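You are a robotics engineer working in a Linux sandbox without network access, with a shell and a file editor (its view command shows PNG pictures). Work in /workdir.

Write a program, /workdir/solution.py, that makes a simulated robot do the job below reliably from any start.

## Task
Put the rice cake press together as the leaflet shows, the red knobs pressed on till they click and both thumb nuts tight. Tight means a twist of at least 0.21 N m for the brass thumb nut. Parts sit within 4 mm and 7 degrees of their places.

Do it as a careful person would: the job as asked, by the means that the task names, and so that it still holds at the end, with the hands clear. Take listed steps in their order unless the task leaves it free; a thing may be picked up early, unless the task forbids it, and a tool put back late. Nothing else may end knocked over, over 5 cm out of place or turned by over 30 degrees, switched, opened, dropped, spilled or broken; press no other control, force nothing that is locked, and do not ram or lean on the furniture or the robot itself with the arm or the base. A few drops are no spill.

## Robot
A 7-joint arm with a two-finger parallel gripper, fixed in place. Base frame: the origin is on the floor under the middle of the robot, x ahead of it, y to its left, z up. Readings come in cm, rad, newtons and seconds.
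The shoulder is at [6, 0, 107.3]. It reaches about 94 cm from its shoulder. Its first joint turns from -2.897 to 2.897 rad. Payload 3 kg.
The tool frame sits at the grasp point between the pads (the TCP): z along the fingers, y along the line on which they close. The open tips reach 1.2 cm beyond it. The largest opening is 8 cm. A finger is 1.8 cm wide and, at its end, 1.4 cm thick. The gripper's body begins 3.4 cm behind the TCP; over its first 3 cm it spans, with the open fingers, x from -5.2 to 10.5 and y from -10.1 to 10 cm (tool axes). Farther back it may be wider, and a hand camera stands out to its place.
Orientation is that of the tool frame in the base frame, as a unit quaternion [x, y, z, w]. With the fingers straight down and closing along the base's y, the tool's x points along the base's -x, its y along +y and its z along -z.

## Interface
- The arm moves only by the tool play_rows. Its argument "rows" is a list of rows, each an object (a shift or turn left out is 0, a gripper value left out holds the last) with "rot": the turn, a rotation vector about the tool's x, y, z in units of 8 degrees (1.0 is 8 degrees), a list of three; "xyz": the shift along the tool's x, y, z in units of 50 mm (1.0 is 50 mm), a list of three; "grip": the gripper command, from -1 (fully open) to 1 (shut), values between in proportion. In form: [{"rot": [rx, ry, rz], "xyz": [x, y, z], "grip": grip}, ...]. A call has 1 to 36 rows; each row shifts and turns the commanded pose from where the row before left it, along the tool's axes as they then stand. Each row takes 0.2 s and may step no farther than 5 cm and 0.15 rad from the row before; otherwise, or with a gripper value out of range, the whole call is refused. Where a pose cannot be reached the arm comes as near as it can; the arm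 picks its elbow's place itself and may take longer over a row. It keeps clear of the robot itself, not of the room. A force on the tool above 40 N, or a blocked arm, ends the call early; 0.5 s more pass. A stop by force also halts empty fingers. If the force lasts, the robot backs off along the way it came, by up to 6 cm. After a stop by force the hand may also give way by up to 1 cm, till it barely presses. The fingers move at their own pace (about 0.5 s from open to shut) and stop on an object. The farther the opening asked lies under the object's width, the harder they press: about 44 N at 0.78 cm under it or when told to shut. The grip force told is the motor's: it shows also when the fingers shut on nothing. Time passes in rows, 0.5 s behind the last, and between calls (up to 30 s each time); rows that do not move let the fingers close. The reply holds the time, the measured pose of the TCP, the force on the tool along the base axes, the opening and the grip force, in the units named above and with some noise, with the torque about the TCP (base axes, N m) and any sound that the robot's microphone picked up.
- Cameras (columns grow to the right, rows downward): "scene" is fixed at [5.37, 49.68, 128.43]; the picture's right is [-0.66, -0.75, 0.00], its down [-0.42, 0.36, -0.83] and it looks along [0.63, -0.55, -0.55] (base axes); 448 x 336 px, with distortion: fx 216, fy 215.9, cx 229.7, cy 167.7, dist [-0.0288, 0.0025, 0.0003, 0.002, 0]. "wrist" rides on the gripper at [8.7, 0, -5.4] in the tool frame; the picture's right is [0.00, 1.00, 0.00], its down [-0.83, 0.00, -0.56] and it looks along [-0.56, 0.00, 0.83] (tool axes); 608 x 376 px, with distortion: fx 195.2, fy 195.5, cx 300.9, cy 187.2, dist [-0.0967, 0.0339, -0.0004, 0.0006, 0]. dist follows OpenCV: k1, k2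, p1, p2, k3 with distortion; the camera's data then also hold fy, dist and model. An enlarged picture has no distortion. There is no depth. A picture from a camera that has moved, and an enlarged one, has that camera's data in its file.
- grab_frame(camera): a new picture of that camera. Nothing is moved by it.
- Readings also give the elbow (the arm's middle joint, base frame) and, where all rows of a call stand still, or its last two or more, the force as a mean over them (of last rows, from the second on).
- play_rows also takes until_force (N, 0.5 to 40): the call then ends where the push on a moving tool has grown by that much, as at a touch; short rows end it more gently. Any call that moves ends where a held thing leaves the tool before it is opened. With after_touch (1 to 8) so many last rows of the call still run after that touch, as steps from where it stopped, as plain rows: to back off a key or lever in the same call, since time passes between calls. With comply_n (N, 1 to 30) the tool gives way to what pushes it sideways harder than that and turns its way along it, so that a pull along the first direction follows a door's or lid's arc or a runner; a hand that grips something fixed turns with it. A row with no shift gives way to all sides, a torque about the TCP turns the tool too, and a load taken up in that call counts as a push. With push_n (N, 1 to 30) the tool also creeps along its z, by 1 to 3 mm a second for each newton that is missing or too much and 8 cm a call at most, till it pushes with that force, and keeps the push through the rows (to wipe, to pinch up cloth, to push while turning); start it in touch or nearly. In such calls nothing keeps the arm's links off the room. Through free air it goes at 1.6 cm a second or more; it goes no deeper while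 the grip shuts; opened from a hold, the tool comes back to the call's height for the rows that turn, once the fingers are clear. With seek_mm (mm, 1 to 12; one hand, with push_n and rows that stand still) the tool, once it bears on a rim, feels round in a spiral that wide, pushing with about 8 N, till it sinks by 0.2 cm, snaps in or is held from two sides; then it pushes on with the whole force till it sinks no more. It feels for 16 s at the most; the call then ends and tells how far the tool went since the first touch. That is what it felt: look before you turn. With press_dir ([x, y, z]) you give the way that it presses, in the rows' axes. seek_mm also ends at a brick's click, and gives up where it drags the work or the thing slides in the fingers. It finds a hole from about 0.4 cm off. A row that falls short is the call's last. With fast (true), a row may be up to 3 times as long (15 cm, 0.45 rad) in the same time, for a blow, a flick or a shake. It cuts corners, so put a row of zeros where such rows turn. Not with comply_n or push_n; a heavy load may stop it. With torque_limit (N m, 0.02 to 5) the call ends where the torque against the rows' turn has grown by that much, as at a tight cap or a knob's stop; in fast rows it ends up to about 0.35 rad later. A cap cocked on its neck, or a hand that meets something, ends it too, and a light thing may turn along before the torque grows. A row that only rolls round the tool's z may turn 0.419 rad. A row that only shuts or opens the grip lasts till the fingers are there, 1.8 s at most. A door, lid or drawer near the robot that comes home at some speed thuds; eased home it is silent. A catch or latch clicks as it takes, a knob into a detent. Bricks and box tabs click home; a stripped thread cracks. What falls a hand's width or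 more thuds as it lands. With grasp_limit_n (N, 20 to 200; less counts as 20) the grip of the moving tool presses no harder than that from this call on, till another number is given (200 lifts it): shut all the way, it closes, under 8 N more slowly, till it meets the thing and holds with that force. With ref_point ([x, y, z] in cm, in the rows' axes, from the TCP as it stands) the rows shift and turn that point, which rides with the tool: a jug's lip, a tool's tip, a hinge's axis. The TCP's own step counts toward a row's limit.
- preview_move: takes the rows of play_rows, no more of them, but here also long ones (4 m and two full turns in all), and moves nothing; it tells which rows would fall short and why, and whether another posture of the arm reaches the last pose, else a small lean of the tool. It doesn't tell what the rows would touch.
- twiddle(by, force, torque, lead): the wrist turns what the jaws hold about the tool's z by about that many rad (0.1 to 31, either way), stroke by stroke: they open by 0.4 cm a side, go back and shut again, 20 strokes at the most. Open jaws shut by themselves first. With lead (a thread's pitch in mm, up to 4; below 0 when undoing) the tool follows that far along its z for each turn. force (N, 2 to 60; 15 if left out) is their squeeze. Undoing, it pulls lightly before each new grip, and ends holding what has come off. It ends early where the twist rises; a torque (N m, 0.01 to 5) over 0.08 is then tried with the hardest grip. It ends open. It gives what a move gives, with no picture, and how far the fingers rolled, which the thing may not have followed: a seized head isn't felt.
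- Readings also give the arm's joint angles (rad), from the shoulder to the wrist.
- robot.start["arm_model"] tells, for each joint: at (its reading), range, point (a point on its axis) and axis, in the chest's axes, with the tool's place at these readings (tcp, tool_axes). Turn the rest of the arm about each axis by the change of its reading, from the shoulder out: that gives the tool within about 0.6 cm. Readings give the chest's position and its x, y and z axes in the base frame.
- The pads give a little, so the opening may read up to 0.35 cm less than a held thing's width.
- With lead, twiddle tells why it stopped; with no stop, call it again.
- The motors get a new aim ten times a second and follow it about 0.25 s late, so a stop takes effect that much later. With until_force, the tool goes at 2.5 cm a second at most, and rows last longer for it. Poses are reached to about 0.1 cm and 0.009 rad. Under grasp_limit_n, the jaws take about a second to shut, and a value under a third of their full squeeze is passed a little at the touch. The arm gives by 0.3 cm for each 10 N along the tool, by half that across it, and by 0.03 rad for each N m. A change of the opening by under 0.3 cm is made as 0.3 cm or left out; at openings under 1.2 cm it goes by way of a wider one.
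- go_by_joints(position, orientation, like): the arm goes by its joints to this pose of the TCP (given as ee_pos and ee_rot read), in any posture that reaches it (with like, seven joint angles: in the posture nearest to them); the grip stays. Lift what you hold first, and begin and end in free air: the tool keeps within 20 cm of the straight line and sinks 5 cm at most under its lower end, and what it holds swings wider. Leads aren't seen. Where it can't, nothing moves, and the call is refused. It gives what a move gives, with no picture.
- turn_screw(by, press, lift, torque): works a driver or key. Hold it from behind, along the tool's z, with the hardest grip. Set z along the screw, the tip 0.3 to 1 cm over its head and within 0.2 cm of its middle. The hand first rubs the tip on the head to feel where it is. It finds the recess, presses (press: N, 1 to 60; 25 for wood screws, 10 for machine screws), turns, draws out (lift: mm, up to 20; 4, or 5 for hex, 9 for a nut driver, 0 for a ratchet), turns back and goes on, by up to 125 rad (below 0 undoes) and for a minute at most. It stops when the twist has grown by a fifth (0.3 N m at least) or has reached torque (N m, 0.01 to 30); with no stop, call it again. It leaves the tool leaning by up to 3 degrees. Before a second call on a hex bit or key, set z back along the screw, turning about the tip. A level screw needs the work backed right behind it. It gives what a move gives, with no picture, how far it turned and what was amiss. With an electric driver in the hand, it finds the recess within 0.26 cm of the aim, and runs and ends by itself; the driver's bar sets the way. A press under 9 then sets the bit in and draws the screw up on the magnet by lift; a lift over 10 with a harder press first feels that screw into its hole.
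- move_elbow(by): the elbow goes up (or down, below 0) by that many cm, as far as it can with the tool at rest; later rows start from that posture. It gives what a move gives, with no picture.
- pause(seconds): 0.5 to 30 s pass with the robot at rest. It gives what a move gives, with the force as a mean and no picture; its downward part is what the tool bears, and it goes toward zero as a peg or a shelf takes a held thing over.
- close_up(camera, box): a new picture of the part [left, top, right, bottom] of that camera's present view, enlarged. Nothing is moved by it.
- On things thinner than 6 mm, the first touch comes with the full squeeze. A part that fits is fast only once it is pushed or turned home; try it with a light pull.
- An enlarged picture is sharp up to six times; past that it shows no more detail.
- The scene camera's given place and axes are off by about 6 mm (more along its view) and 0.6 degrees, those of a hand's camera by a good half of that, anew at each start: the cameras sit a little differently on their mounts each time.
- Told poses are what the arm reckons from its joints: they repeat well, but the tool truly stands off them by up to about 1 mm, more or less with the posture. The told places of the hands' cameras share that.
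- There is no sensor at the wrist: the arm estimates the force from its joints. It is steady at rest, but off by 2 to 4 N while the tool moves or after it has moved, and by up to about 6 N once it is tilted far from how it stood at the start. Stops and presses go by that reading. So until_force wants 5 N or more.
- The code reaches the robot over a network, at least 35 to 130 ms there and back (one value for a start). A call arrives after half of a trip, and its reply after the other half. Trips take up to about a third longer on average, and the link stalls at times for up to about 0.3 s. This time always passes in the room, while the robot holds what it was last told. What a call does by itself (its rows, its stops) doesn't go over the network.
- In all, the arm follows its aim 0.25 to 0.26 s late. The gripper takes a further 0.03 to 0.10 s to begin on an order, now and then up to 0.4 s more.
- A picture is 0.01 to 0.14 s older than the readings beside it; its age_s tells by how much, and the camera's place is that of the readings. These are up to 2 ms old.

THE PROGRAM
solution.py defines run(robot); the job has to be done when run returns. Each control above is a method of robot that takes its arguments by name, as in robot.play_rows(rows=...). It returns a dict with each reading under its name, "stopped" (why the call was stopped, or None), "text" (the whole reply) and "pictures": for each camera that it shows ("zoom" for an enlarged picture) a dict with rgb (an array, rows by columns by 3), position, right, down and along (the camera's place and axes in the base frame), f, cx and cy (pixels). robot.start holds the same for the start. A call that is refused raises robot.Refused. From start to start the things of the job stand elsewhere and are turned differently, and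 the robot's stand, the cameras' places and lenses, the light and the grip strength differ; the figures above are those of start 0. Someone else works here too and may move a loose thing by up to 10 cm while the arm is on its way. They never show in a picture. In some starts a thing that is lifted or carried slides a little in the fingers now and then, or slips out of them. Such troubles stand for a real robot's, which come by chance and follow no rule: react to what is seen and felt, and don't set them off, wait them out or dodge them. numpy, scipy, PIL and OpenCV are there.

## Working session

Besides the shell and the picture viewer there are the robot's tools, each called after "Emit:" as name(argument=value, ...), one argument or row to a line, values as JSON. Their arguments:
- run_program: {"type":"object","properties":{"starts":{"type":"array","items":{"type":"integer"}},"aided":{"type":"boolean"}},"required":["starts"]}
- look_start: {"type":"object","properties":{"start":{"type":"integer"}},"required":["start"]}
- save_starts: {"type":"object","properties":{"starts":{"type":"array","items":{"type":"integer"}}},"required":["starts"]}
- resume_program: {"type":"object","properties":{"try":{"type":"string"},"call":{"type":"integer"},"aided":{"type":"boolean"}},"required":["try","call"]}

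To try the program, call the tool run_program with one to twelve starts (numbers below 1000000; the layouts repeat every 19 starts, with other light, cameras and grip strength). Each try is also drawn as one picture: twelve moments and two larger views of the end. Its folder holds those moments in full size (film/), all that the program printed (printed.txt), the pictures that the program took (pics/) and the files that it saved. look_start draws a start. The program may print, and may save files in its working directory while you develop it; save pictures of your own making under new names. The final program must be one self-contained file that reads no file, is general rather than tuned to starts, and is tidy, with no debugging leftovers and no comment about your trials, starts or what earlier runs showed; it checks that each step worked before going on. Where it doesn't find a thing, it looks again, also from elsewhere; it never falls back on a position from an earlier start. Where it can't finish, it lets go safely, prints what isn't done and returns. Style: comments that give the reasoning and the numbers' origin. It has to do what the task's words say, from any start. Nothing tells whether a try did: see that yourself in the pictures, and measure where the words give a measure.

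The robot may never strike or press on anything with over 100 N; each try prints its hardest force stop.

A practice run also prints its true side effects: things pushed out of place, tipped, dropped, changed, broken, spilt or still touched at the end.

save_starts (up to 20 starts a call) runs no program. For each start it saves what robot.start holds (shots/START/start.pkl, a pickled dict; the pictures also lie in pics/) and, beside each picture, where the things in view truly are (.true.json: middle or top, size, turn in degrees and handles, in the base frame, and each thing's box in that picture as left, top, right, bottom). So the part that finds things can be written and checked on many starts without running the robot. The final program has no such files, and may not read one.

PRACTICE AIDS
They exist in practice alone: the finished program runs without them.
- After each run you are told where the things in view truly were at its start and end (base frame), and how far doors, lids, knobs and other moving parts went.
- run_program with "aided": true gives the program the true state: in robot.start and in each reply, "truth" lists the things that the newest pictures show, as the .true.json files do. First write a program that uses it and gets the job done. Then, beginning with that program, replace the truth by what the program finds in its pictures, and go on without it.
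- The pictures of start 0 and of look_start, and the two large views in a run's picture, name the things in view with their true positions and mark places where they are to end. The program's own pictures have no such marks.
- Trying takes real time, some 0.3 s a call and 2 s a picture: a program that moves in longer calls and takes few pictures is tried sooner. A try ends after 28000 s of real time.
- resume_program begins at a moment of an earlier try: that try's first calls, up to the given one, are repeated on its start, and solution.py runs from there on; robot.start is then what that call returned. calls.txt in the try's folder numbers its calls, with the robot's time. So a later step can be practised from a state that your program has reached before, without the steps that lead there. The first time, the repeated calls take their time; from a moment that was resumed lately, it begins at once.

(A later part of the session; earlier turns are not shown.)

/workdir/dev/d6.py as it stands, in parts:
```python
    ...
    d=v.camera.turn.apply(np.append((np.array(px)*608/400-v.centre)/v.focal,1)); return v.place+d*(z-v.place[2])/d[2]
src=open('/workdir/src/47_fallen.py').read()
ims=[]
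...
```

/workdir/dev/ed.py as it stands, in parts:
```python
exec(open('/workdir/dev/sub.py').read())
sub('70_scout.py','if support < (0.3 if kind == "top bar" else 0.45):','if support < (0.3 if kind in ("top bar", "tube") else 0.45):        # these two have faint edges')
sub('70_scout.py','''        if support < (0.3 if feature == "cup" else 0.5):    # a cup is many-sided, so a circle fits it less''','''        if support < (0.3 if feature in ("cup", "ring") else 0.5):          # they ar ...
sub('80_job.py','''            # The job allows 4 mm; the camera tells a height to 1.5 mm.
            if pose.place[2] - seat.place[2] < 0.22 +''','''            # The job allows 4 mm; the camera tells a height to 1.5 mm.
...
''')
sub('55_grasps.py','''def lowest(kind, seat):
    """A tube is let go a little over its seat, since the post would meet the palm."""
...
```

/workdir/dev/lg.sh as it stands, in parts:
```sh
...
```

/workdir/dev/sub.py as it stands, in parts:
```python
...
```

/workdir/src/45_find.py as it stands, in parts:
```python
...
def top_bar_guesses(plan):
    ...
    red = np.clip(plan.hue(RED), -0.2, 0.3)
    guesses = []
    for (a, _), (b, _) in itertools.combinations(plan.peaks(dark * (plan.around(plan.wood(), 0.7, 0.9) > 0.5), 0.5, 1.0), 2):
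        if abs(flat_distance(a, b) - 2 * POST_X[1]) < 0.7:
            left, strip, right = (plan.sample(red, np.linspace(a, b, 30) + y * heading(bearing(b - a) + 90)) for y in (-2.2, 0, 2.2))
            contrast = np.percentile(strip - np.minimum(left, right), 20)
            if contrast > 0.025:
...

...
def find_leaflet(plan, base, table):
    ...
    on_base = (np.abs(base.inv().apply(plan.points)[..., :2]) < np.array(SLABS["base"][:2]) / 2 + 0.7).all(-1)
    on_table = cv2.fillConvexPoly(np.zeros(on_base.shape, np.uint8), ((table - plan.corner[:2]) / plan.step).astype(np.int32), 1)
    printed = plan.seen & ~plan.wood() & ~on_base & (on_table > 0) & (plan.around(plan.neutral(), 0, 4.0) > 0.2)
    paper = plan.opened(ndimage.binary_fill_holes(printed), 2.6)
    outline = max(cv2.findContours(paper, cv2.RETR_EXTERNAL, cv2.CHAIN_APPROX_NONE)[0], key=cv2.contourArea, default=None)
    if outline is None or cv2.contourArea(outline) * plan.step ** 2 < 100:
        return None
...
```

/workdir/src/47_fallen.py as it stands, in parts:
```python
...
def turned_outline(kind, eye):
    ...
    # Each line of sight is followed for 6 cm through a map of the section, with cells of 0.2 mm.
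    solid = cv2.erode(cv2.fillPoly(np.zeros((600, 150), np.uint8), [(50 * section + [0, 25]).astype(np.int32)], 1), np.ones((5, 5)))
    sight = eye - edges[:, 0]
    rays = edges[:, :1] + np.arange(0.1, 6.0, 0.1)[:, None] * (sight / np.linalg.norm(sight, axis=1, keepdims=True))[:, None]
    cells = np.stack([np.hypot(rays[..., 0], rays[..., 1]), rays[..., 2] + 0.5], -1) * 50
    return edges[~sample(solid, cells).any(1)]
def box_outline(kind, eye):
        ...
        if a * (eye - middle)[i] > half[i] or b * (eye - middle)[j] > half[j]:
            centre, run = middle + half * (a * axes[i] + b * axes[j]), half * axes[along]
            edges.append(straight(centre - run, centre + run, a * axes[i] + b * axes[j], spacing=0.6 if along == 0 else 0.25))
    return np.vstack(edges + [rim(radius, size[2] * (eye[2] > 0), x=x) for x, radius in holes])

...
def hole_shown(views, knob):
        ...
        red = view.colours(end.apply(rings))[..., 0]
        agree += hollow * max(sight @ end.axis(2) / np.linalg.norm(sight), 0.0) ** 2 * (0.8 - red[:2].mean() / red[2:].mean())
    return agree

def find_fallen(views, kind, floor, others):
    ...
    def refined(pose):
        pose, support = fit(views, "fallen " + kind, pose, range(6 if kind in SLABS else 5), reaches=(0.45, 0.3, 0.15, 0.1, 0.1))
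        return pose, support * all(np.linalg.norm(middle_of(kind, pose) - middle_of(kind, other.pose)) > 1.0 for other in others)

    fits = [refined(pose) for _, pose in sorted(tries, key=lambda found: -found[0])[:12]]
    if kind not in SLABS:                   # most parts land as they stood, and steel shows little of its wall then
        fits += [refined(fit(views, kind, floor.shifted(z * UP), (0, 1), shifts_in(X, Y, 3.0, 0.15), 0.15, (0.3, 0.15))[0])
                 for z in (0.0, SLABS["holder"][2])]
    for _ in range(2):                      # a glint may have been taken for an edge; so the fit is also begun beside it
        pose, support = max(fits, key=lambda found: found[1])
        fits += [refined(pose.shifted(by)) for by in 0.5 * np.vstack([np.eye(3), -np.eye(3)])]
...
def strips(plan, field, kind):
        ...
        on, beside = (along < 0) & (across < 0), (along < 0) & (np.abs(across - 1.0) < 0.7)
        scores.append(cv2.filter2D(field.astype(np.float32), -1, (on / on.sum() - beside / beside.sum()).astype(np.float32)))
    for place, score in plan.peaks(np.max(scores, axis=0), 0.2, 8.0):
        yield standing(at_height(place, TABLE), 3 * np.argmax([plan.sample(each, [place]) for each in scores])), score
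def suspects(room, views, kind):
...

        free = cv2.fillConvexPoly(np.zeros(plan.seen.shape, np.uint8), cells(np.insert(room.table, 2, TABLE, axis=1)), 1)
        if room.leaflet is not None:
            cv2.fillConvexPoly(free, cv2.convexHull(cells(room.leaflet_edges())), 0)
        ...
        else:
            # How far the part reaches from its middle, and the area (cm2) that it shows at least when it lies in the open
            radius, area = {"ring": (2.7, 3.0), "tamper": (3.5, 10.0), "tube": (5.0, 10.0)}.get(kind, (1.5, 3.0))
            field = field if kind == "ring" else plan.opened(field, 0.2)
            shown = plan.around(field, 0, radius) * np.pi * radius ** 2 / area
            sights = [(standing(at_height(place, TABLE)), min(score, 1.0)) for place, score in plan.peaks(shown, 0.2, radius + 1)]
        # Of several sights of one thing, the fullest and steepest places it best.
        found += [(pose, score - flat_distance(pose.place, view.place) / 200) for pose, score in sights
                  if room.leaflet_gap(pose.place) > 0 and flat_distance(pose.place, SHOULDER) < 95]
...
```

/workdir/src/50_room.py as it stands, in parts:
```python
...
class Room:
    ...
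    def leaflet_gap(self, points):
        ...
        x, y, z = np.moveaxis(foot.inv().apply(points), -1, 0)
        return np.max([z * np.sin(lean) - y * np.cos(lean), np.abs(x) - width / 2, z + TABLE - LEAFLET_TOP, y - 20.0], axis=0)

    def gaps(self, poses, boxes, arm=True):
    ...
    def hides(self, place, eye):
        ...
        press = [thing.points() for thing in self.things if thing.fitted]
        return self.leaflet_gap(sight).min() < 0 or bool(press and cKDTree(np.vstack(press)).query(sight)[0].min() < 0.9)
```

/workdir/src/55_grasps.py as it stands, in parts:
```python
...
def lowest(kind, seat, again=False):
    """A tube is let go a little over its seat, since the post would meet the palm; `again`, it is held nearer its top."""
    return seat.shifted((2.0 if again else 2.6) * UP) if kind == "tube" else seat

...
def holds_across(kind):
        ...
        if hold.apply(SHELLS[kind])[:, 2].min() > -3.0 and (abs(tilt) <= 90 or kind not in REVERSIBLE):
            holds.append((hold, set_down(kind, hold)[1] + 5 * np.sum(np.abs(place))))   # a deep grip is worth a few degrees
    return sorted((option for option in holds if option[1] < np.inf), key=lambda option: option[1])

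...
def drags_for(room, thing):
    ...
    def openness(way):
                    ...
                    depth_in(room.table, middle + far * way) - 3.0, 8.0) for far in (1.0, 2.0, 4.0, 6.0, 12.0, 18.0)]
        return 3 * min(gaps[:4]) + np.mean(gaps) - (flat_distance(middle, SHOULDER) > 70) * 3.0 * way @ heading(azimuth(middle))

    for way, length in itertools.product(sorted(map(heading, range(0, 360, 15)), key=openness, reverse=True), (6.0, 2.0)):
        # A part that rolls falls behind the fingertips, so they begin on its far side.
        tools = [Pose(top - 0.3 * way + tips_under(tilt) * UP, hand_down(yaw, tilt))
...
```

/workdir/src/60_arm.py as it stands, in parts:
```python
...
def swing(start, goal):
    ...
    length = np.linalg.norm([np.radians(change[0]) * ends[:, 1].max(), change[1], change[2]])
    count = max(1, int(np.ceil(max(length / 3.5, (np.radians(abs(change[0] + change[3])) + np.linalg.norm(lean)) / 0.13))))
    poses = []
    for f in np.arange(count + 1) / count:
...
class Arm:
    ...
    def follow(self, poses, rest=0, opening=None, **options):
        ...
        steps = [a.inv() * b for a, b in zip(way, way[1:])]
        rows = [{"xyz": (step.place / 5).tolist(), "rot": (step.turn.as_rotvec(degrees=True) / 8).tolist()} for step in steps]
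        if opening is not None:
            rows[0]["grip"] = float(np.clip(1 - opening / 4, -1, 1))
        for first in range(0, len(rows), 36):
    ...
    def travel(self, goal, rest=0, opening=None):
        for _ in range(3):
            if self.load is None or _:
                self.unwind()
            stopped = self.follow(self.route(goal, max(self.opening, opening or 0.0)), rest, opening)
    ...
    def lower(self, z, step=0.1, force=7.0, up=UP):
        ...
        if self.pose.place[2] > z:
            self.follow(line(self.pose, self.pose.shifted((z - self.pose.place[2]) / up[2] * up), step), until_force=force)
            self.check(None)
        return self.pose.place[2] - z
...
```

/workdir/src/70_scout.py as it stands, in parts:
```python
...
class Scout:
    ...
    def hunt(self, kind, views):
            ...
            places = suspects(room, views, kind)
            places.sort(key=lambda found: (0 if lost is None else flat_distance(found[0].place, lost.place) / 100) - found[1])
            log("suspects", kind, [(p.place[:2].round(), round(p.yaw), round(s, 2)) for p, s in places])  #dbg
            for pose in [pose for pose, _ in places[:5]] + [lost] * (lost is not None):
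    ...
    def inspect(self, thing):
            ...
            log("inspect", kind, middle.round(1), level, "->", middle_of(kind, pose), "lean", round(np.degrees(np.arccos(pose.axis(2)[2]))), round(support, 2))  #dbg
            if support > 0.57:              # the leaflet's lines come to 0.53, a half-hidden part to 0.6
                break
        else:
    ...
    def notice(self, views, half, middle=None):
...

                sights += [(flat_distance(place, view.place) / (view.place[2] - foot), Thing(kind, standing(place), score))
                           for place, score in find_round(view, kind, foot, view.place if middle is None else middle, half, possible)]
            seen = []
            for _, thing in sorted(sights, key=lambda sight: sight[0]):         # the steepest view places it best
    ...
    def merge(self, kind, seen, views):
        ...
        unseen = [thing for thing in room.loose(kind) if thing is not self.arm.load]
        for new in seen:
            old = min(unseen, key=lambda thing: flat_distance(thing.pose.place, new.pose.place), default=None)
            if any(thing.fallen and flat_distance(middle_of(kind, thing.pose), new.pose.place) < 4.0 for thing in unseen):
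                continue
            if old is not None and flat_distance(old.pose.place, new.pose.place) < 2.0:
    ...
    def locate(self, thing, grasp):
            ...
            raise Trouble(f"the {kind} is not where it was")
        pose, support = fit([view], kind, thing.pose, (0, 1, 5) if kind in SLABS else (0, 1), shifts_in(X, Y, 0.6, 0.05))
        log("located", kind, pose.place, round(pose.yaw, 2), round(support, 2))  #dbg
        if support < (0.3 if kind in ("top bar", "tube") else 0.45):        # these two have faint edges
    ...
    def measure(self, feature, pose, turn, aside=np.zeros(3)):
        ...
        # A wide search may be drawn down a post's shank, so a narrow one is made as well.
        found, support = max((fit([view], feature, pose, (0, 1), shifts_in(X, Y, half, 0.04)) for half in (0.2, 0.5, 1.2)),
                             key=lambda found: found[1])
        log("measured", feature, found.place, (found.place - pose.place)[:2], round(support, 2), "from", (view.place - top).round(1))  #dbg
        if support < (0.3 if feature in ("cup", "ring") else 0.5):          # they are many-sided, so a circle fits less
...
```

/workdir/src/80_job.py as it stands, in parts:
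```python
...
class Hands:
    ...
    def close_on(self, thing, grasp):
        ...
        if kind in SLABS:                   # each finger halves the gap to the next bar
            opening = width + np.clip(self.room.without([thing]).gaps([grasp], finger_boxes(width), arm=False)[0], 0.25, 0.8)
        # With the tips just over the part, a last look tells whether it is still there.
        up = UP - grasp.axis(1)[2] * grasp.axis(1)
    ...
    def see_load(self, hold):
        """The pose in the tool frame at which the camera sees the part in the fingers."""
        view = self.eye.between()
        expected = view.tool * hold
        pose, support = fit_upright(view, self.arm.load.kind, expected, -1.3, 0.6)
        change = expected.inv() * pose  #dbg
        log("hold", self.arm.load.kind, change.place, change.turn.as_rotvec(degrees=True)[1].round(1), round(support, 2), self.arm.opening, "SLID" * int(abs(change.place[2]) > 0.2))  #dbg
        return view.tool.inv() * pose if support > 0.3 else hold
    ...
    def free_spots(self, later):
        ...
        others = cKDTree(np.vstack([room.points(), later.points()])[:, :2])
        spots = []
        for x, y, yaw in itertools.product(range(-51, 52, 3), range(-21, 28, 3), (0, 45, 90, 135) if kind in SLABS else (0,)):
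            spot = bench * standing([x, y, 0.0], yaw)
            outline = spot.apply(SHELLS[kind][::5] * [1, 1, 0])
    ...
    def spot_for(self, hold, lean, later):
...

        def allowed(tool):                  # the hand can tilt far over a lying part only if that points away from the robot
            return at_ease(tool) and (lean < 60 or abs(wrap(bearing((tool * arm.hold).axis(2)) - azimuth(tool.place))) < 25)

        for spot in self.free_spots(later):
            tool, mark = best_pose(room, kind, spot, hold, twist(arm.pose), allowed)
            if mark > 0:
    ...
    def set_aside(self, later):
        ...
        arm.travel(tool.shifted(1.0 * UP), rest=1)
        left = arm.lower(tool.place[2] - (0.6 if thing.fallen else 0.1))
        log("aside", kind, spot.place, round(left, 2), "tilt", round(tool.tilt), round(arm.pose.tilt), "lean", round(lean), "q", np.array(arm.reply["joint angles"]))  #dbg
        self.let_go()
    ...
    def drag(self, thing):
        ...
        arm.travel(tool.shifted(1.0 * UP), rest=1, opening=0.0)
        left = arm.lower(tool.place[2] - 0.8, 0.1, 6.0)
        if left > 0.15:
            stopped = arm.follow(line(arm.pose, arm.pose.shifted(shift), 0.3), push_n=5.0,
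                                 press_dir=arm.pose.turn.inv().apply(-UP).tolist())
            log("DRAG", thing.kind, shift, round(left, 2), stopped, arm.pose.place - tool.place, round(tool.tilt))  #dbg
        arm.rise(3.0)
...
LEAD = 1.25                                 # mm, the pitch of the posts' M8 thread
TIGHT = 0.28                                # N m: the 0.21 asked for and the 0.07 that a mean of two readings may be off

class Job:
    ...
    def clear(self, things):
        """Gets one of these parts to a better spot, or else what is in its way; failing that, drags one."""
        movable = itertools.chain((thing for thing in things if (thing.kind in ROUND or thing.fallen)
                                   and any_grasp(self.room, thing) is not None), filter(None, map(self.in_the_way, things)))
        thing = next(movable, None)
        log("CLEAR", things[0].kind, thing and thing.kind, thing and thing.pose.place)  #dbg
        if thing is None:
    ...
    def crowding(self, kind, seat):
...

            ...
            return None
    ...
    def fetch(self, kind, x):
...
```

```bash
cd /workdir; cat > /tmp/tidy.py <<'EOF'
exec(open('/workdir/dev/sub.py').read())
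f='45_find.py'
sub(f,'''    guesses = []
    for (a, _), (b, _) in itertools.combinations(plan.peaks(dark * (plan.around(plan.wood(), 0.7, 0.9) > 0.5), 0.5, 1.0), 2):
        if abs(flat_distance(a, b) - 2 * POST_X[1]) < 0.7:
            left, strip, right = (plan.sample(red, np.linspace(a, b, 30) + y * heading(bearing(b - a) + 90)) for y in (-2.2, 0, 2.2))
''','''    holes = plan.peaks(dark * (plan.around(plan.wood(), 0.7, 0.9) > 0.5), 0.5, 1.0)
    guesses = []
    for (a, _), (b, _) in itertools.combinations(holes, 2):
        if abs(flat_distance(a, b) - 2 * POST_X[1]) < 0.7:
            across = heading(bearing(b - a) + 90)
            left, strip, right = (plan.sample(red, np.linspace(a, b, 30) + y * across) for y in (-2.2, 0, 2.2))
''')
sub(f,'''    on_table = cv2.fillConvexPoly(np.zeros(on_base.shape, np.uint8), ((table - plan.corner[:2]) / plan.step).astype(np.int32), 1)
''','''    table_cells = ((table - plan.corner[:2]) / plan.step).astype(np.int32)
    on_table = cv2.fillConvexPoly(np.zeros(on_base.shape, np.uint8), table_cells, 1)
''')
sub(f,'''    outline = max(cv2.findContours(paper, cv2.RETR_EXTERNAL, cv2.CHAIN_APPROX_NONE)[0], key=cv2.contourArea, default=None)
''','''    outlines = cv2.findContours(paper, cv2.RETR_EXTERNAL, cv2.CHAIN_APPROX_NONE)[0]
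    outline = max(outlines, key=cv2.contourArea, default=None)
''')
f='47_fallen.py'
sub(f,'''    solid = cv2.erode(cv2.fillPoly(np.zeros((600, 150), np.uint8), [(50 * section + [0, 25]).astype(np.int32)], 1), np.ones((5, 5)))
    sight = eye - edges[:, 0]
    rays = edges[:, :1] + np.arange(0.1, 6.0, 0.1)[:, None] * (sight / np.linalg.norm(sight, axis=1, keepdims=True))[:, None]
''','''    solid = cv2.fillPoly(np.zeros((600, 150), np.uint8), [(50 * section + [0, 25]).astype(np.int32)], 1)
    solid = cv2.erode(solid, np.ones((5, 5)))
    sight = eye - edges[:, 0]
    sight /= np.linalg.norm(sight, axis=1, keepdims=True)
    rays = edges[:, :1] + np.arange(0.1, 6.0, 0.1)[:, None] * sight[:, None]
''')
sub(f,'''            centre, run = middle + half * (a * axes[i] + b * axes[j]), half * axes[along]
            edges.append(straight(centre - run, centre + run, a * axes[i] + b * axes[j], spacing=0.6 if along == 0 else 0.25))
''','''            out = a * axes[i] + b * axes[j]
            centre, run = middle + half * out, half * axes[along]
            edges.append(straight(centre - run, centre + run, out, spacing=0.6 if along == 0 else 0.25))
''')
sub(f,'''        agree += hollow * max(sight @ end.axis(2) / np.linalg.norm(sight), 0.0) ** 2 * (0.8 - red[:2].mean() / red[2:].mean())
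''','''        squarely = max(sight @ end.axis(2) / np.linalg.norm(sight), 0.0) ** 2
        agree += hollow * squarely * (0.8 - red[:2].mean() / red[2:].mean())
''')
sub(f,'''        pose, support = fit(views, "fallen " + kind, pose, range(6 if kind in SLABS else 5), reaches=(0.45, 0.3, 0.15, 0.1, 0.1))
        return pose, support * all(np.linalg.norm(middle_of(kind, pose) - middle_of(kind, other.pose)) > 1.0 for other in others)
''','''        free = range(6 if kind in SLABS else 5)
        pose, support = fit(views, "fallen " + kind, pose, free, reaches=(0.45, 0.3, 0.15, 0.1, 0.1))
        apart = [np.linalg.norm(middle_of(kind, pose) - middle_of(kind, other.pose)) for other in others]
        return pose, support * (min(apart, default=np.inf) > 1.0)
''')
sub(f,'''        fits += [refined(fit(views, kind, floor.shifted(z * UP), (0, 1), shifts_in(X, Y, 3.0, 0.15), 0.15, (0.3, 0.15))[0])
                 for z in (0.0, SLABS["holder"][2])]
    for _ in range(2):                      # a glint may have been taken for an edge; so the fit is also begun beside it
''','''        for z in (0.0, SLABS["holder"][2]):
            pose, _ = fit(views, kind, floor.shifted(z * UP), (0, 1), shifts_in(X, Y, 3.0, 0.15), 0.15, (0.3, 0.15))
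            fits.append(refined(pose))
    for _ in range(2):                      # a glint may pass for an edge; so the fit is also begun beside it
''')
sub(f,'''        scores.append(cv2.filter2D(field.astype(np.float32), -1, (on / on.sum() - beside / beside.sum()).astype(np.float32)))
''','''        kernel = on / on.sum() - beside / beside.sum()
        scores.append(cv2.filter2D(field.astype(np.float32), -1, kernel.astype(np.float32)))
''')
sub(f,'''        free = cv2.fillConvexPoly(np.zeros(plan.seen.shape, np.uint8), cells(np.insert(room.table, 2, TABLE, axis=1)), 1)
''','''        free = np.zeros(plan.seen.shape, np.uint8)
        cv2.fillConvexPoly(free, cells(np.insert(room.table, 2, TABLE, axis=1)), 1)
''')
sub(f,'''            # How far the part reaches from its middle, and the area (cm2) that it shows at least when it lies in the open
''','''            # How far the part reaches from its middle, and the least area (cm2) that it shows in the open
''')
sub(f,'''            sights = [(standing(at_height(place, TABLE)), min(score, 1.0)) for place, score in plan.peaks(shown, 0.2, radius + 1)]
''','''            sights = [(standing(at_height(place, TABLE)), min(score, 1.0))
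                      for place, score in plan.peaks(shown, 0.2, radius + 1)]
''')
f='50_room.py'
sub(f,'''        return np.max([z * np.sin(lean) - y * np.cos(lean), np.abs(x) - width / 2, z + TABLE - LEAFLET_TOP, y - 20.0], axis=0)
''','''        in_front = z * np.sin(lean) - y * np.cos(lean)
        return np.max([in_front, np.abs(x) - width / 2, z + TABLE - LEAFLET_TOP, y - 20.0], axis=0)
''')
sub(f,'''        return self.leaflet_gap(sight).min() < 0 or bool(press and cKDTree(np.vstack(press)).query(sight)[0].min() < 0.9)
''','''        if self.leaflet_gap(sight).min() < 0:
            return True
        return bool(press) and cKDTree(np.vstack(press)).query(sight)[0].min() < 0.9
''')
f='55_grasps.py'
sub(f,'''    """A tube is let go a little over its seat, since the post would meet the palm; `again`, it is held nearer its top."""
''','''    """Where a part is let go. A tube is then a little over its seat, since the post would meet the palm;
    taken `again`, it is held nearer its top."""
''')
sub(f,'''            holds.append((hold, set_down(kind, hold)[1] + 5 * np.sum(np.abs(place))))   # a deep grip is worth a few degrees
''','''            # A deep grip is worth a few degrees of lean.
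            holds.append((hold, set_down(kind, hold)[1] + 5 * np.sum(np.abs(place))))
''')
sub(f,'''        return 3 * min(gaps[:4]) + np.mean(gaps) - (flat_distance(middle, SHOULDER) > 70) * 3.0 * way @ heading(azimuth(middle))

    for way, length in itertools.product(sorted(map(heading, range(0, 360, 15)), key=openness, reverse=True), (6.0, 2.0)):
''','''        outward = (flat_distance(middle, SHOULDER) > 70) * way @ heading(azimuth(middle))
        return 3 * min(gaps[:4]) + np.mean(gaps) - 3 * outward

    ways = sorted(map(heading, range(0, 360, 15)), key=openness, reverse=True)
    for way, length in itertools.product(ways, (6.0, 2.0)):
''')
f='60_arm.py'
sub(f,'''    count = max(1, int(np.ceil(max(length / 3.5, (np.radians(abs(change[0] + change[3])) + np.linalg.norm(lean)) / 0.13))))
''','''    turn = np.radians(abs(change[0] + change[3])) + np.linalg.norm(lean)
    count = max(1, int(np.ceil(max(length / 3.5, turn / 0.13))))     # a row may take 5 cm and 0.15 rad
''')
sub(f,'''        rows = [{"xyz": (step.place / 5).tolist(), "rot": (step.turn.as_rotvec(degrees=True) / 8).tolist()} for step in steps]
''','''        rows = [{"xyz": (step.place / 5).tolist(), "rot": (step.turn.as_rotvec(degrees=True) / 8).tolist()}
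                for step in steps]
''')
sub(f,'''            self.follow(line(self.pose, self.pose.shifted((z - self.pose.place[2]) / up[2] * up), step), until_force=force)
''','''            goal = self.pose.shifted((z - self.pose.place[2]) / up[2] * up)
            self.follow(line(self.pose, goal, step), until_force=force)
''')
sub(f,'''        for _ in range(3):
            if self.load is None or _:
''','''        """Goes to a pose through free air. If the arm falls short, it mends its posture and goes on."""
        for again in (False, True, True):
            if self.load is None or again:
''')
f='70_scout.py'
sub(f,'''            places.sort(key=lambda found: (0 if lost is None else flat_distance(found[0].place, lost.place) / 100) - found[1])
''','''            if lost is not None:
                places.sort(key=lambda found: flat_distance(found[0].place, lost.place) / 100 - found[1])
''')
sub(f,'''                sights += [(flat_distance(place, view.place) / (view.place[2] - foot), Thing(kind, standing(place), score))
                           for place, score in find_round(view, kind, foot, view.place if middle is None else middle, half, possible)]
''','''                centre = view.place if middle is None else middle
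                for place, score in find_round(view, kind, foot, centre, half, possible):
                    slant = flat_distance(place, view.place) / (view.place[2] - foot)
                    sights.append((slant, Thing(kind, standing(place), score)))
''')
sub(f,'''            if any(thing.fallen and flat_distance(middle_of(kind, thing.pose), new.pose.place) < 4.0 for thing in unseen):
''','''            if any(flat_distance(middle, new.pose.place) < 4.0 for middle in fallen):
''')
sub(f,'''        for new in seen:
            old = min(''','''        fallen = [middle_of(kind, thing.pose) for thing in unseen if thing.fallen]
        for new in seen:
            old = min(''')
sub(f,'''        pose, support = fit([view], kind, thing.pose, (0, 1, 5) if kind in SLABS else (0, 1), shifts_in(X, Y, 0.6, 0.05))
''','''        free = (0, 1, 5) if kind in SLABS else (0, 1)
        pose, support = fit([view], kind, thing.pose, free, shifts_in(X, Y, 0.6, 0.05))
''')
sub(f,'''        found, support = max((fit([view], feature, pose, (0, 1), shifts_in(X, Y, half, 0.04)) for half in (0.2, 0.5, 1.2)),
                             key=lambda found: found[1])
''','''        fits = [fit([view], feature, pose, (0, 1), shifts_in(X, Y, half, 0.04)) for half in (0.2, 0.5, 1.2)]
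        found, support = max(fits, key=lambda found: found[1])
''')
sub(f,'''            if support > 0.57:              # the leaflet's lines come to 0.53, a half-hidden part to 0.6
''','''            if support > 0.57:              # stray lines can match half of an outline; a part shows more of it
''')
f='80_job.py'
sub(f,'''            opening = width + np.clip(self.room.without([thing]).gaps([grasp], finger_boxes(width), arm=False)[0], 0.25, 0.8)
''','''            gap = self.room.without([thing]).gaps([grasp], finger_boxes(width), arm=False)[0]
            opening = width + np.clip(gap, 0.25, 0.8)
''')
sub(f,'''        spots = []
        for x, y, yaw in itertools.product(range(-51, 52, 3), range(-21, 28, 3), (0, 45, 90, 135) if kind in SLABS else (0,)):
''','''        spots, yaws = [], (0, 45, 90, 135) if kind in SLABS else (0,)
        for x, y, yaw in itertools.product(range(-51, 52, 3), range(-21, 28, 3), yaws):
''')
sub(f,'''        def allowed(tool):                  # the hand can tilt far over a lying part only if that points away from the robot
            return at_ease(tool) and (lean < 60 or abs(wrap(bearing((tool * arm.hold).axis(2)) - azimuth(tool.place))) < 25)
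''','''        def allowed(tool):
            # The hand can tilt far over a lying part only if that points away from the robot.
            astray = wrap(bearing((tool * arm.hold).axis(2)) - azimuth(tool.place))
            return at_ease(tool) and (lean < 60 or abs(astray) < 25)
''')
sub(f,'''# N m: the 0.21 asked for and the 0.07 that a mean of two readings may be off''','''# N m: the 0.21 asked for and the 0.07 that a reading may be off''')
sub(f,'''        movable = itertools.chain((thing for thing in things if (thing.kind in ROUND or thing.fallen)
                                   and any_grasp(self.room, thing) is not None), filter(None, map(self.in_the_way, things)))
        thing = next(movable, None)
''','''        movable = (thing for thing in things
                   if (thing.kind in ROUND or thing.fallen) and any_grasp(self.room, thing) is not None)
        thing = next(itertools.chain(movable, filter(None, map(self.in_the_way, things))), None)
''')
sub(f,'''        near = [thing for other in ROUND for thing in self.room.loose(other) if flat_distance(thing.pose.place, seat.place) < 18]
''','''        near = [thing for other in ROUND for thing in self.room.loose(other)
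                if flat_distance(thing.pose.place, seat.place) < 18]
''')
sub(f,'''            things = [crowding] if crowding else sorted(room.loose(kind), key=lambda thing: flat_distance(thing.pose.place, SHOULDER))
''','''            things = [crowding] if crowding else room.loose(kind)
            things.sort(key=lambda thing: flat_distance(thing.pose.place, SHOULDER))
''')
sub(f,'''        if flat_distance(arm.pose.place, seat.place) > 1.5 or arm.pose.place[2] > thing.pose.place[2] + height_of(kind) + 3.0:
''','''        top = thing.pose.place[2] + height_of(kind)
        if flat_distance(arm.pose.place, seat.place) > 1.5 or arm.pose.place[2] > top + 3.0:
''')
sub(f,'''        view, seat = self.eye.between(), standing(seat.place, wrap(seat.yaw, arm.pose.yaw - 90, 180) if kind in SLABS else arm.pose.yaw)
        fits = [fit_upright(view, SEATED.get(kind, kind), seat.shifted(z * UP), -0.4, 0.9) for z in np.arange(0.0, highest, 1.2)]
''','''        view = self.eye.between()
        seat = standing(seat.place, wrap(seat.yaw, arm.pose.yaw - 90, 180) if kind in SLABS else arm.pose.yaw)
        fits = [fit_upright(view, SEATED.get(kind, kind), seat.shifted(z * UP), -0.4, 0.9)
                for z in np.arange(0.0, highest, 1.2)]
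''')
sub(f,'''        for tilt in tilts_for(thing.kind):
            tool, mark = best_pose(self.room.without([thing]), thing.kind, pose, hold_for(thing.kind, tilt), twist(self.arm.pose))
''','''        room = self.room.without([thing])
        for tilt in tilts_for(thing.kind):
            tool, mark = best_pose(room, thing.kind, pose, hold_for(thing.kind, tilt), twist(self.arm.pose))
''')
sub(f,'''            for nut in [thing] + [other for other in self.room.things if other.kind == kind and other.fitted and other is not thing]:
''','''            earlier = [other for other in self.room.without([thing]).things if other.kind == kind and other.fitted]
            for nut in [thing, *earlier]:
''')
EOF
python3 /tmp/tidy.py && for f in src/*.py; do awk -v f=$(basename $f) 'length>120 && !/#dbg$/ {print f":"NR": "$0}' $f; done
python3 dev/build.py final; cp solution.py /tmp/final_try.py
cat > dev/lint.py <<'EOF'
import ast, sys, re, builtins, collections
src=open(sys.argv[1]).read(); t=ast.parse(src)
words=collections.Counter(re.findall(r'[A-Za-z_]\w*', re.sub(r'#.*','',src)))
defs=[]
for n in ast.walk(t):
    if isinstance(n,(ast.FunctionDef,ast.ClassDef)): defs.append(n.name)
    if isinstance(n,ast.Attribute) and isinstance(n.ctx,ast.Store): defs.append(n.attr)
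    if isinstance(n,ast.alias): defs.append(n.asname or n.name)
for n in t.body:
    if isinstance(n,ast.Assign):
        for m in ast.walk(n):
            if isinstance(m,ast.Name) and isinstance(m.ctx,ast.Store): defs.append(m.id)
print('once:',[d for d in set(defs) if words[d]<2])
loads=collections.Counter(n.attr for n in ast.walk(t) if isinstance(n,ast.Attribute) and isinstance(n.ctx,ast.Load))
print('attr never read:',{n.attr for n in ast.walk(t) if isinstance(n,ast.Attribute) and isinstance(n.ctx,ast.Store) and not loads[n.attr]})
glob=set(defs)|set(dir(builtins))
def funcs(body):
    for n in body:
        if isinstance(n,ast.FunctionDef): yield n
        if isinstance(n,ast.ClassDef): yield from funcs(n.body)
for f in funcs(t.body):
    st={n.id for n in ast.walk(f) if isinstance(n,ast.Name) and isinstance(n.ctx,ast.Store)}|{a.arg for a in ast.walk(f) if isinstance(a,ast.arg)}|{h.name for h in ast.walk(f) if isinstance(h,ast.ExceptHandler) and h.name}
    ld={n.id for n in ast.walk(f) if isinstance(n,ast.Name) and isinstance(n.ctx,ast.Load)}
    u=st-ld-{'_','self'}
    if u: print(f.name,'unused',u)
    if ld-st-glob: print(f.name,'undefined',ld-st-glob)
EOF
python3 dev/lint.py solution.py; wc -l solution.py; grep -n -i -E "log\(|keep\(|dbg|start [0-9]|trial|run [0-9]|earlier run" solution.py
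```

```text
once: ['__mul__']
attr never read: set()
set_aside unused {'left'}
drag unused {'stopped'}
aim unused {'mark'}
2399 solution.py
202:    hue = np.log(px[:, :2] / px[:, 1:])
```

```bash
cd /workdir; cat > /tmp/tidy2.py <<'EOF'
exec(open('/workdir/dev/sub.py').read())
f='80_job.py'
sub(f,'''        left = arm.lower(tool.place[2] - (0.6 if thing.fallen else 0.1))
        log("aside", kind, spot.place, round(left, 2),''','''        arm.lower(tool.place[2] - (0.6 if thing.fallen else 0.1))
        log("aside", kind, spot.place, round(arm.pose.place[2] - tool.place[2], 2),''')
sub(f,'''        left = arm.lower(tool.place[2] - 0.8, 0.1, 6.0)
        if left > 0.15:
            stopped = arm.follow(line(arm.pose, arm.pose.shifted(shift), 0.3), push_n=5.0,
                                 press_dir=arm.pose.turn.inv().apply(-UP).tolist())
            log("DRAG", thing.kind, shift, round(left, 2), stopped, arm.pose.place''','''        if arm.lower(tool.place[2] - 0.8, 0.1, 6.0) > 0.15:         # the fingertips have met it
            arm.follow(line(arm.pose, arm.pose.shifted(shift), 0.3), push_n=5.0,
                       press_dir=arm.pose.turn.inv().apply(-UP).tolist())
            log("DRAG", thing.kind, shift, arm.pose.place''')
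sub(f,'''        tool, mark = best_pose(self.room.without([arm.load]), kind, lowest(kind, seat), arm.hold, twist(arm.pose))''','''        tool, _ = best_pose(self.room.without([arm.load]), kind, lowest(kind, seat), arm.hold, twist(arm.pose))''')
sub(f,'''round(tool.tilt), round(mark, 2))  #dbg''','''round(tool.tilt))  #dbg''')
EOF
python3 /tmp/tidy2.py; python3 dev/build.py final; python3 dev/lint.py solution.py; python3 dev/build.py resume=049_start26:nut1; grep "=====" runs/049_start26/log.txt 2>/dev/null || ls runs/049_start26
```

```text
once: ['__mul__']
attr never read: set()
  22    39 ===== plate0
  65   129 ===== ring0
  87   160 ===== ring1
 169   295 ===== ring2
 189   328 ===== ring3
 215   370 ===== tamper0
 235   402 ===== tamper1
 257   441 ===== tamper2
 279   478 ===== tamper3
 302   518 ===== tube0
 324   555 ===== tube1
 354   617 ===== pressbar0
 387   674 ===== knob0
 415   719 ===== knob1
 439   756 ===== knob2
 463   791 ===== knob3
 486   829 ===== topbar0
 514   869 ===== nut0
 560  1067 ===== nut1
```

Emit:
resume_program(
  try="049_start26",
  call=560,
)

```text
start 26: the program ran to its end; ended at 1414 s after 134 calls; force stops 0; side effects: none; picture: runs/052_start26/film.png
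truly, at the start (base frame, cm): press base middle [31.1, 52.3, 81.1], turned -47.0 degrees; green mould plate middle [23.4, 45.6, 73.5], turned -44.0 degrees; yellow press bar middle [19.5, 38.0, 73.6], turned -46.0 degrees; wooden top bar middle [17.3, 31.2, 73.6], turned -44.0 degrees; steel mould ring middle [2.6, 53.9, 74.2], turned 104.0 degrees; white tamper middle [49.0, 34.9, 76.7], turned -72.0 degrees; steel mould ring middle [-15.0, 68.3, 74.2], turned -98.0 degrees; white tamper middle [55.3, 19.4, 76.7], turned -53.0 degrees; steel mould ring middle [9.1, 70.1, 74.2], turned -166.0 degrees; white tamper middle [38.3, 16.3, 76.7], turned 144.0 degrees; steel mould ring middle [-2.5, 82.3, 74.2], turned 54.0 degrees; white tamper middle [46.5, 8.4, 76.7], turned -67.0 degrees; guide tube middle [13.5, 83.6, 79.4], turned -73.0 degrees; guide tube middle [15.2, 77.9, 79.4], turned -73.0 degrees; red knob middle [46.1, 25.9, 73.9], turned 64.0 degrees; red knob middle [39.2, 29.7, 73.9], turned 122.0 degrees
truly, at the end (base frame, cm): press base middle [31.1, 52.3, 81.1], turned -47.0 degrees; green mould plate middle [31.1, 52.3, 74.8], turned -47.0 degrees; yellow press bar middle [31.1, 52.3, 79.9], turned -47.0 degrees; wooden top bar middle [31.1, 52.3, 86.4], turned -47.0 degrees; steel mould ring middle [24.2, 59.7, 75.5], turned 111.0 degrees; white tamper middle [38.1, 44.9, 78.0], turned -166.0 degrees; steel mould ring middle [33.5, 49.8, 75.5], turned -151.0 degrees; white tamper middle [33.5, 49.9, 78.0], turned 1.0 degrees; steel mould ring middle [28.8, 54.7, 75.5], turned -175.0 degrees; white tamper middle [24.2, 59.8, 78.0], turned -149.0 degrees; steel mould ring middle [38.1, 44.9, 75.5], turned -47.0 degrees; white tamper middle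 [28.9, 54.8, 78.0], turned -89.0 degrees; guide tube middle [20.7, 63.5, 80.5], turned -79.0 degrees; red knob middle [28.9, 54.8, 81.5], turned 95.0 degrees; red knob middle [24.2, 59.8, 81.5], turned 9.0 degrees; red knob middle [33.5, 49.9, 81.5], turned 88.0 degrees
Looking again, since the nut slipped out.
The press is put together: the knobs have clicked and both nuts are tight.
```

```bash
cd /workdir; dev/lg.sh 052_start26 200 | grep -E "TROUBLE|twist|=====|leant|DONE|after"
```

```text
 560  1067 ===== nut1
 571  1082 TROUBLE the nut slipped out [18.49 65.42 92.78] 0.0 
 626  1174 after nut [ 0.   -0.05  0.73] 0.71 0.0
 627  1174 after nut [ 0.   -0.05  0.73] 0.74 0.0
 631  1237 after nut [ 0.   -0.03  0.38] 0.73 0.0
 633  1298 after nut [-0.   -0.05  0.08] 0.74 0.0
 636  1337    ! the twist at the wrist rose to the torque asked for [41.41, 41.12, 88.75] [-0.4, 0.9, 0.1] 4.38 {'fingers rolled': 5.376, 'strokes': 4}
 637  1337 after nut [ 0.   -0.02 -0.04] 0.66 0.0
 661  1366 twist 6 0.32 [-0.1  -0.13 -0.04  0.05 -0.02 -0.16 -0.13  0.   -0.09] [0.36 0.27 0.24 0.21 0.22 0.22 0.11 0.15 0.08]
 664  1375 after nut [ 0.    0.04 -0.05] 0.71 0.0
 692  1409 twist 44 0.39 [-0.09 -0.05 -0.07 -0.08 -0.01  0.05  0.03 -0.05 -0.03] [ 0.34  0.37  0.41  0.25  0.2   0.05  0.25 -0.02  0.06]
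 693  1410 DONE
```

View /workdir/runs/052_start26/film.png

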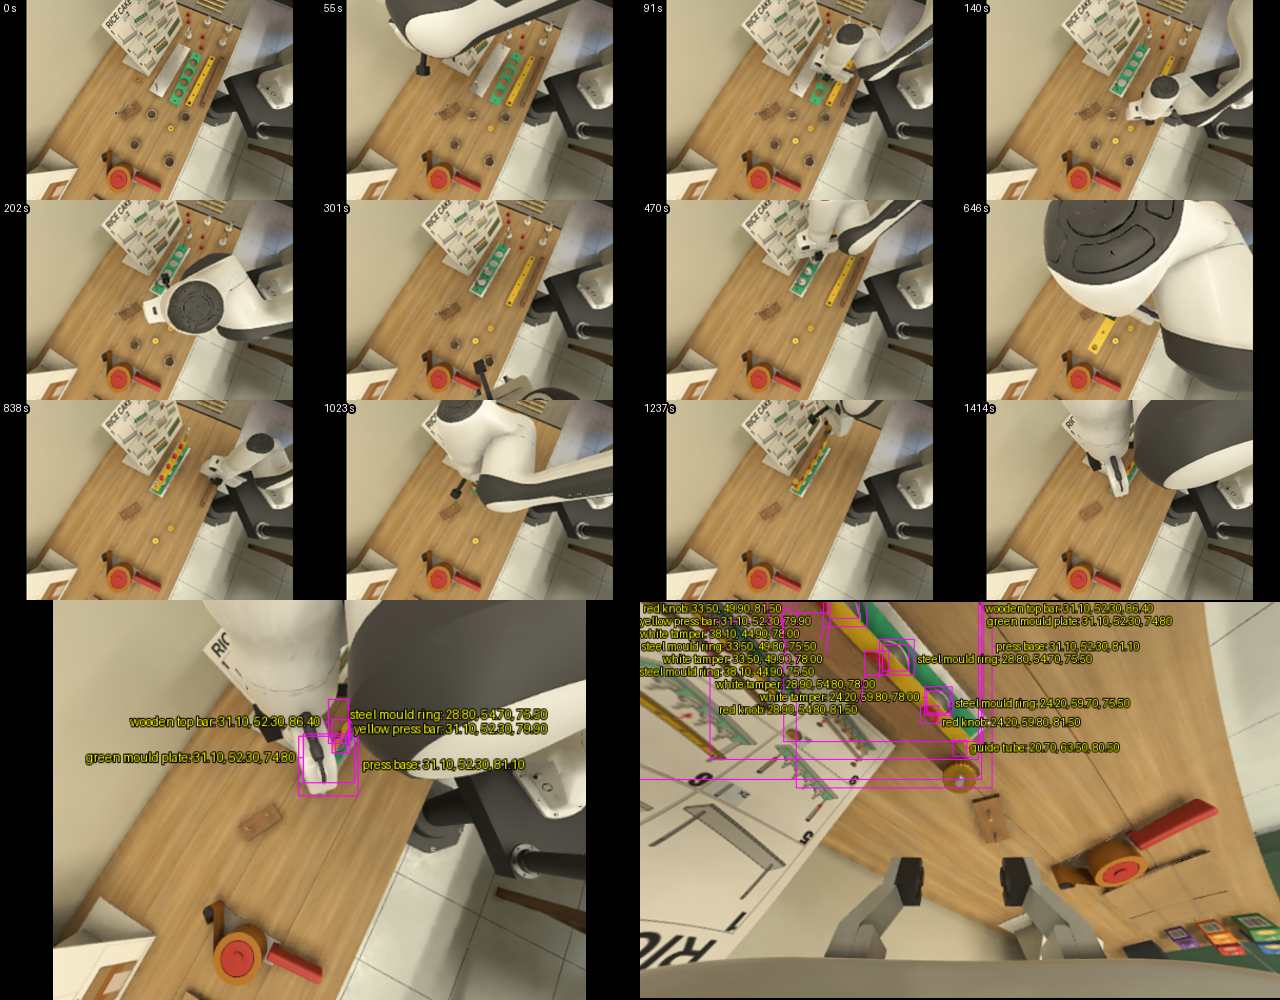

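```bash
cd /workdir; cat > /tmp/tidy3.py <<'EOF'
exec(open('/workdir/dev/sub.py').read())
f='80_job.py'
sub(f,'''        """Leaves the hand empty and clear of everything."""
        arm = self.arm
        try:
            if self.todo:
                self.free_hand()
''','''        """Leaves the hand empty and clear of everything; after a finished job, in front of the press."""
        arm = self.arm
        try:
            if self.todo:
                self.free_hand()
            else:
                front = self.scout.base.pose * standing([0.0, -16.0, 0.0], 90.0)
                arm.travel(self.scout.clear_of_all(self.eye.above(front.place, hand_down(front.yaw), 24.0)))
''')
EOF
python3 /tmp/tidy3.py
cat > dev/e8.py <<'EOF'

def _bad(*a, **k): raise Trouble("test")
Job.thread = _bad
Hands.free_spots = lambda self, later: []
EOF
python3 dev/build.py resume=049_start26:ring0 exp=e8
```

```text
(no output)
```

Emit:
resume_program(
  try="049_start26",
  call=65,
)

```text
start 26: the program ran to its end; ended at 183 s after 38 calls; force stops 0; side effects: none; picture: runs/053_start26/film.png
truly, at the start (base frame, cm): press base middle [31.1, 52.3, 81.1], turned -47.0 degrees; green mould plate middle [23.4, 45.6, 73.5], turned -44.0 degrees; yellow press bar middle [19.5, 38.0, 73.6], turned -46.0 degrees; wooden top bar middle [17.3, 31.2, 73.6], turned -44.0 degrees; steel mould ring middle [2.6, 53.9, 74.2], turned 104.0 degrees; white tamper middle [49.0, 34.9, 76.7], turned -72.0 degrees; steel mould ring middle [-15.0, 68.3, 74.2], turned -98.0 degrees; white tamper middle [55.3, 19.4, 76.7], turned -53.0 degrees; steel mould ring middle [9.1, 70.1, 74.2], turned -166.0 degrees; white tamper middle [38.3, 16.3, 76.7], turned 144.0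 degrees; steel mould ring middle [-2.5, 82.3, 74.2], turned 54.0 degrees; white tamper middle [46.5, 8.4, 76.7], turned -67.0 degrees; guide tube middle [13.5, 83.6, 79.4], turned -73.0 degrees; guide tube middle [15.2, 77.9, 79.4], turned -73.0 degrees; red knob middle [46.1, 25.9, 73.9], turned 64.0 degrees; red knob middle [39.2, 29.7, 73.9], turned 122.0 degrees
truly, at the end (base frame, cm): press base middle [31.1, 52.3, 81.1], turned -47.0 degrees; green mould plate middle [31.0, 52.3, 74.8], turned -47.0 degrees; yellow press bar middle [19.5, 38.0, 73.6], turned -46.0 degrees; wooden top bar middle [17.3, 31.2, 73.6], turned -44.0 degrees; steel mould ring middle [24.1, 59.8, 76.1], turned 103.0 degrees; steel mould ring middle [-15.0, 68.3, 74.2], turned -98.0 degrees; steel mould ring middle [9.1, 70.1, 74.2], turned -166.0 degrees; white tamper middle [38.3, 16.3, 76.7], turned 144.0 degrees; steel mould ring middle [-2.5, 82.3, 74.2], turned 54.0 degrees; guide tube middle [13.5, 83.6, 79.4], turned -73.0 degrees; guide tube middle [15.2, 77.9, 79.4], turned -73.0 degrees; brass thumb nut middle [-0.6, 62.8, 73.8], turned -174.0 degrees; brass thumb nut middle [-4.1, 72.0, 73.8], turned 78.0 degrees; peg board middle [14.3, 80.8, 75.0], turned -73.0 degrees; leaflet middle [51.9, 56.8, 86.3], turned -47.0 degrees
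Looking again, since test.
Looking again, since there is no free spot on the table.
Looking again, since there is no free spot on the table.
Looking again, since there is no free spot on the table.
Looking again, since there is no free spot on the table.
Looking again, since there is no free spot on the table.
Looking again, since there is no free spot on the table.
Looking again, since there is no free spot on the table.
Looking again, since there is no free spot on the table.
Looking again, since there is no free spot on the table.
Giving up, since there is no free spot on the table. Not done: ring, ring, ring, ring, tamper, tamper, tamper, tamper, tube, tube, press bar, knob, knob, knob, knob, top bar, nut, nut.
```

```bash
cd /workdir; python3 dev/build.py; rm -rf src_bak9; cp -r src src_bak9
```

```text
(no output)
```

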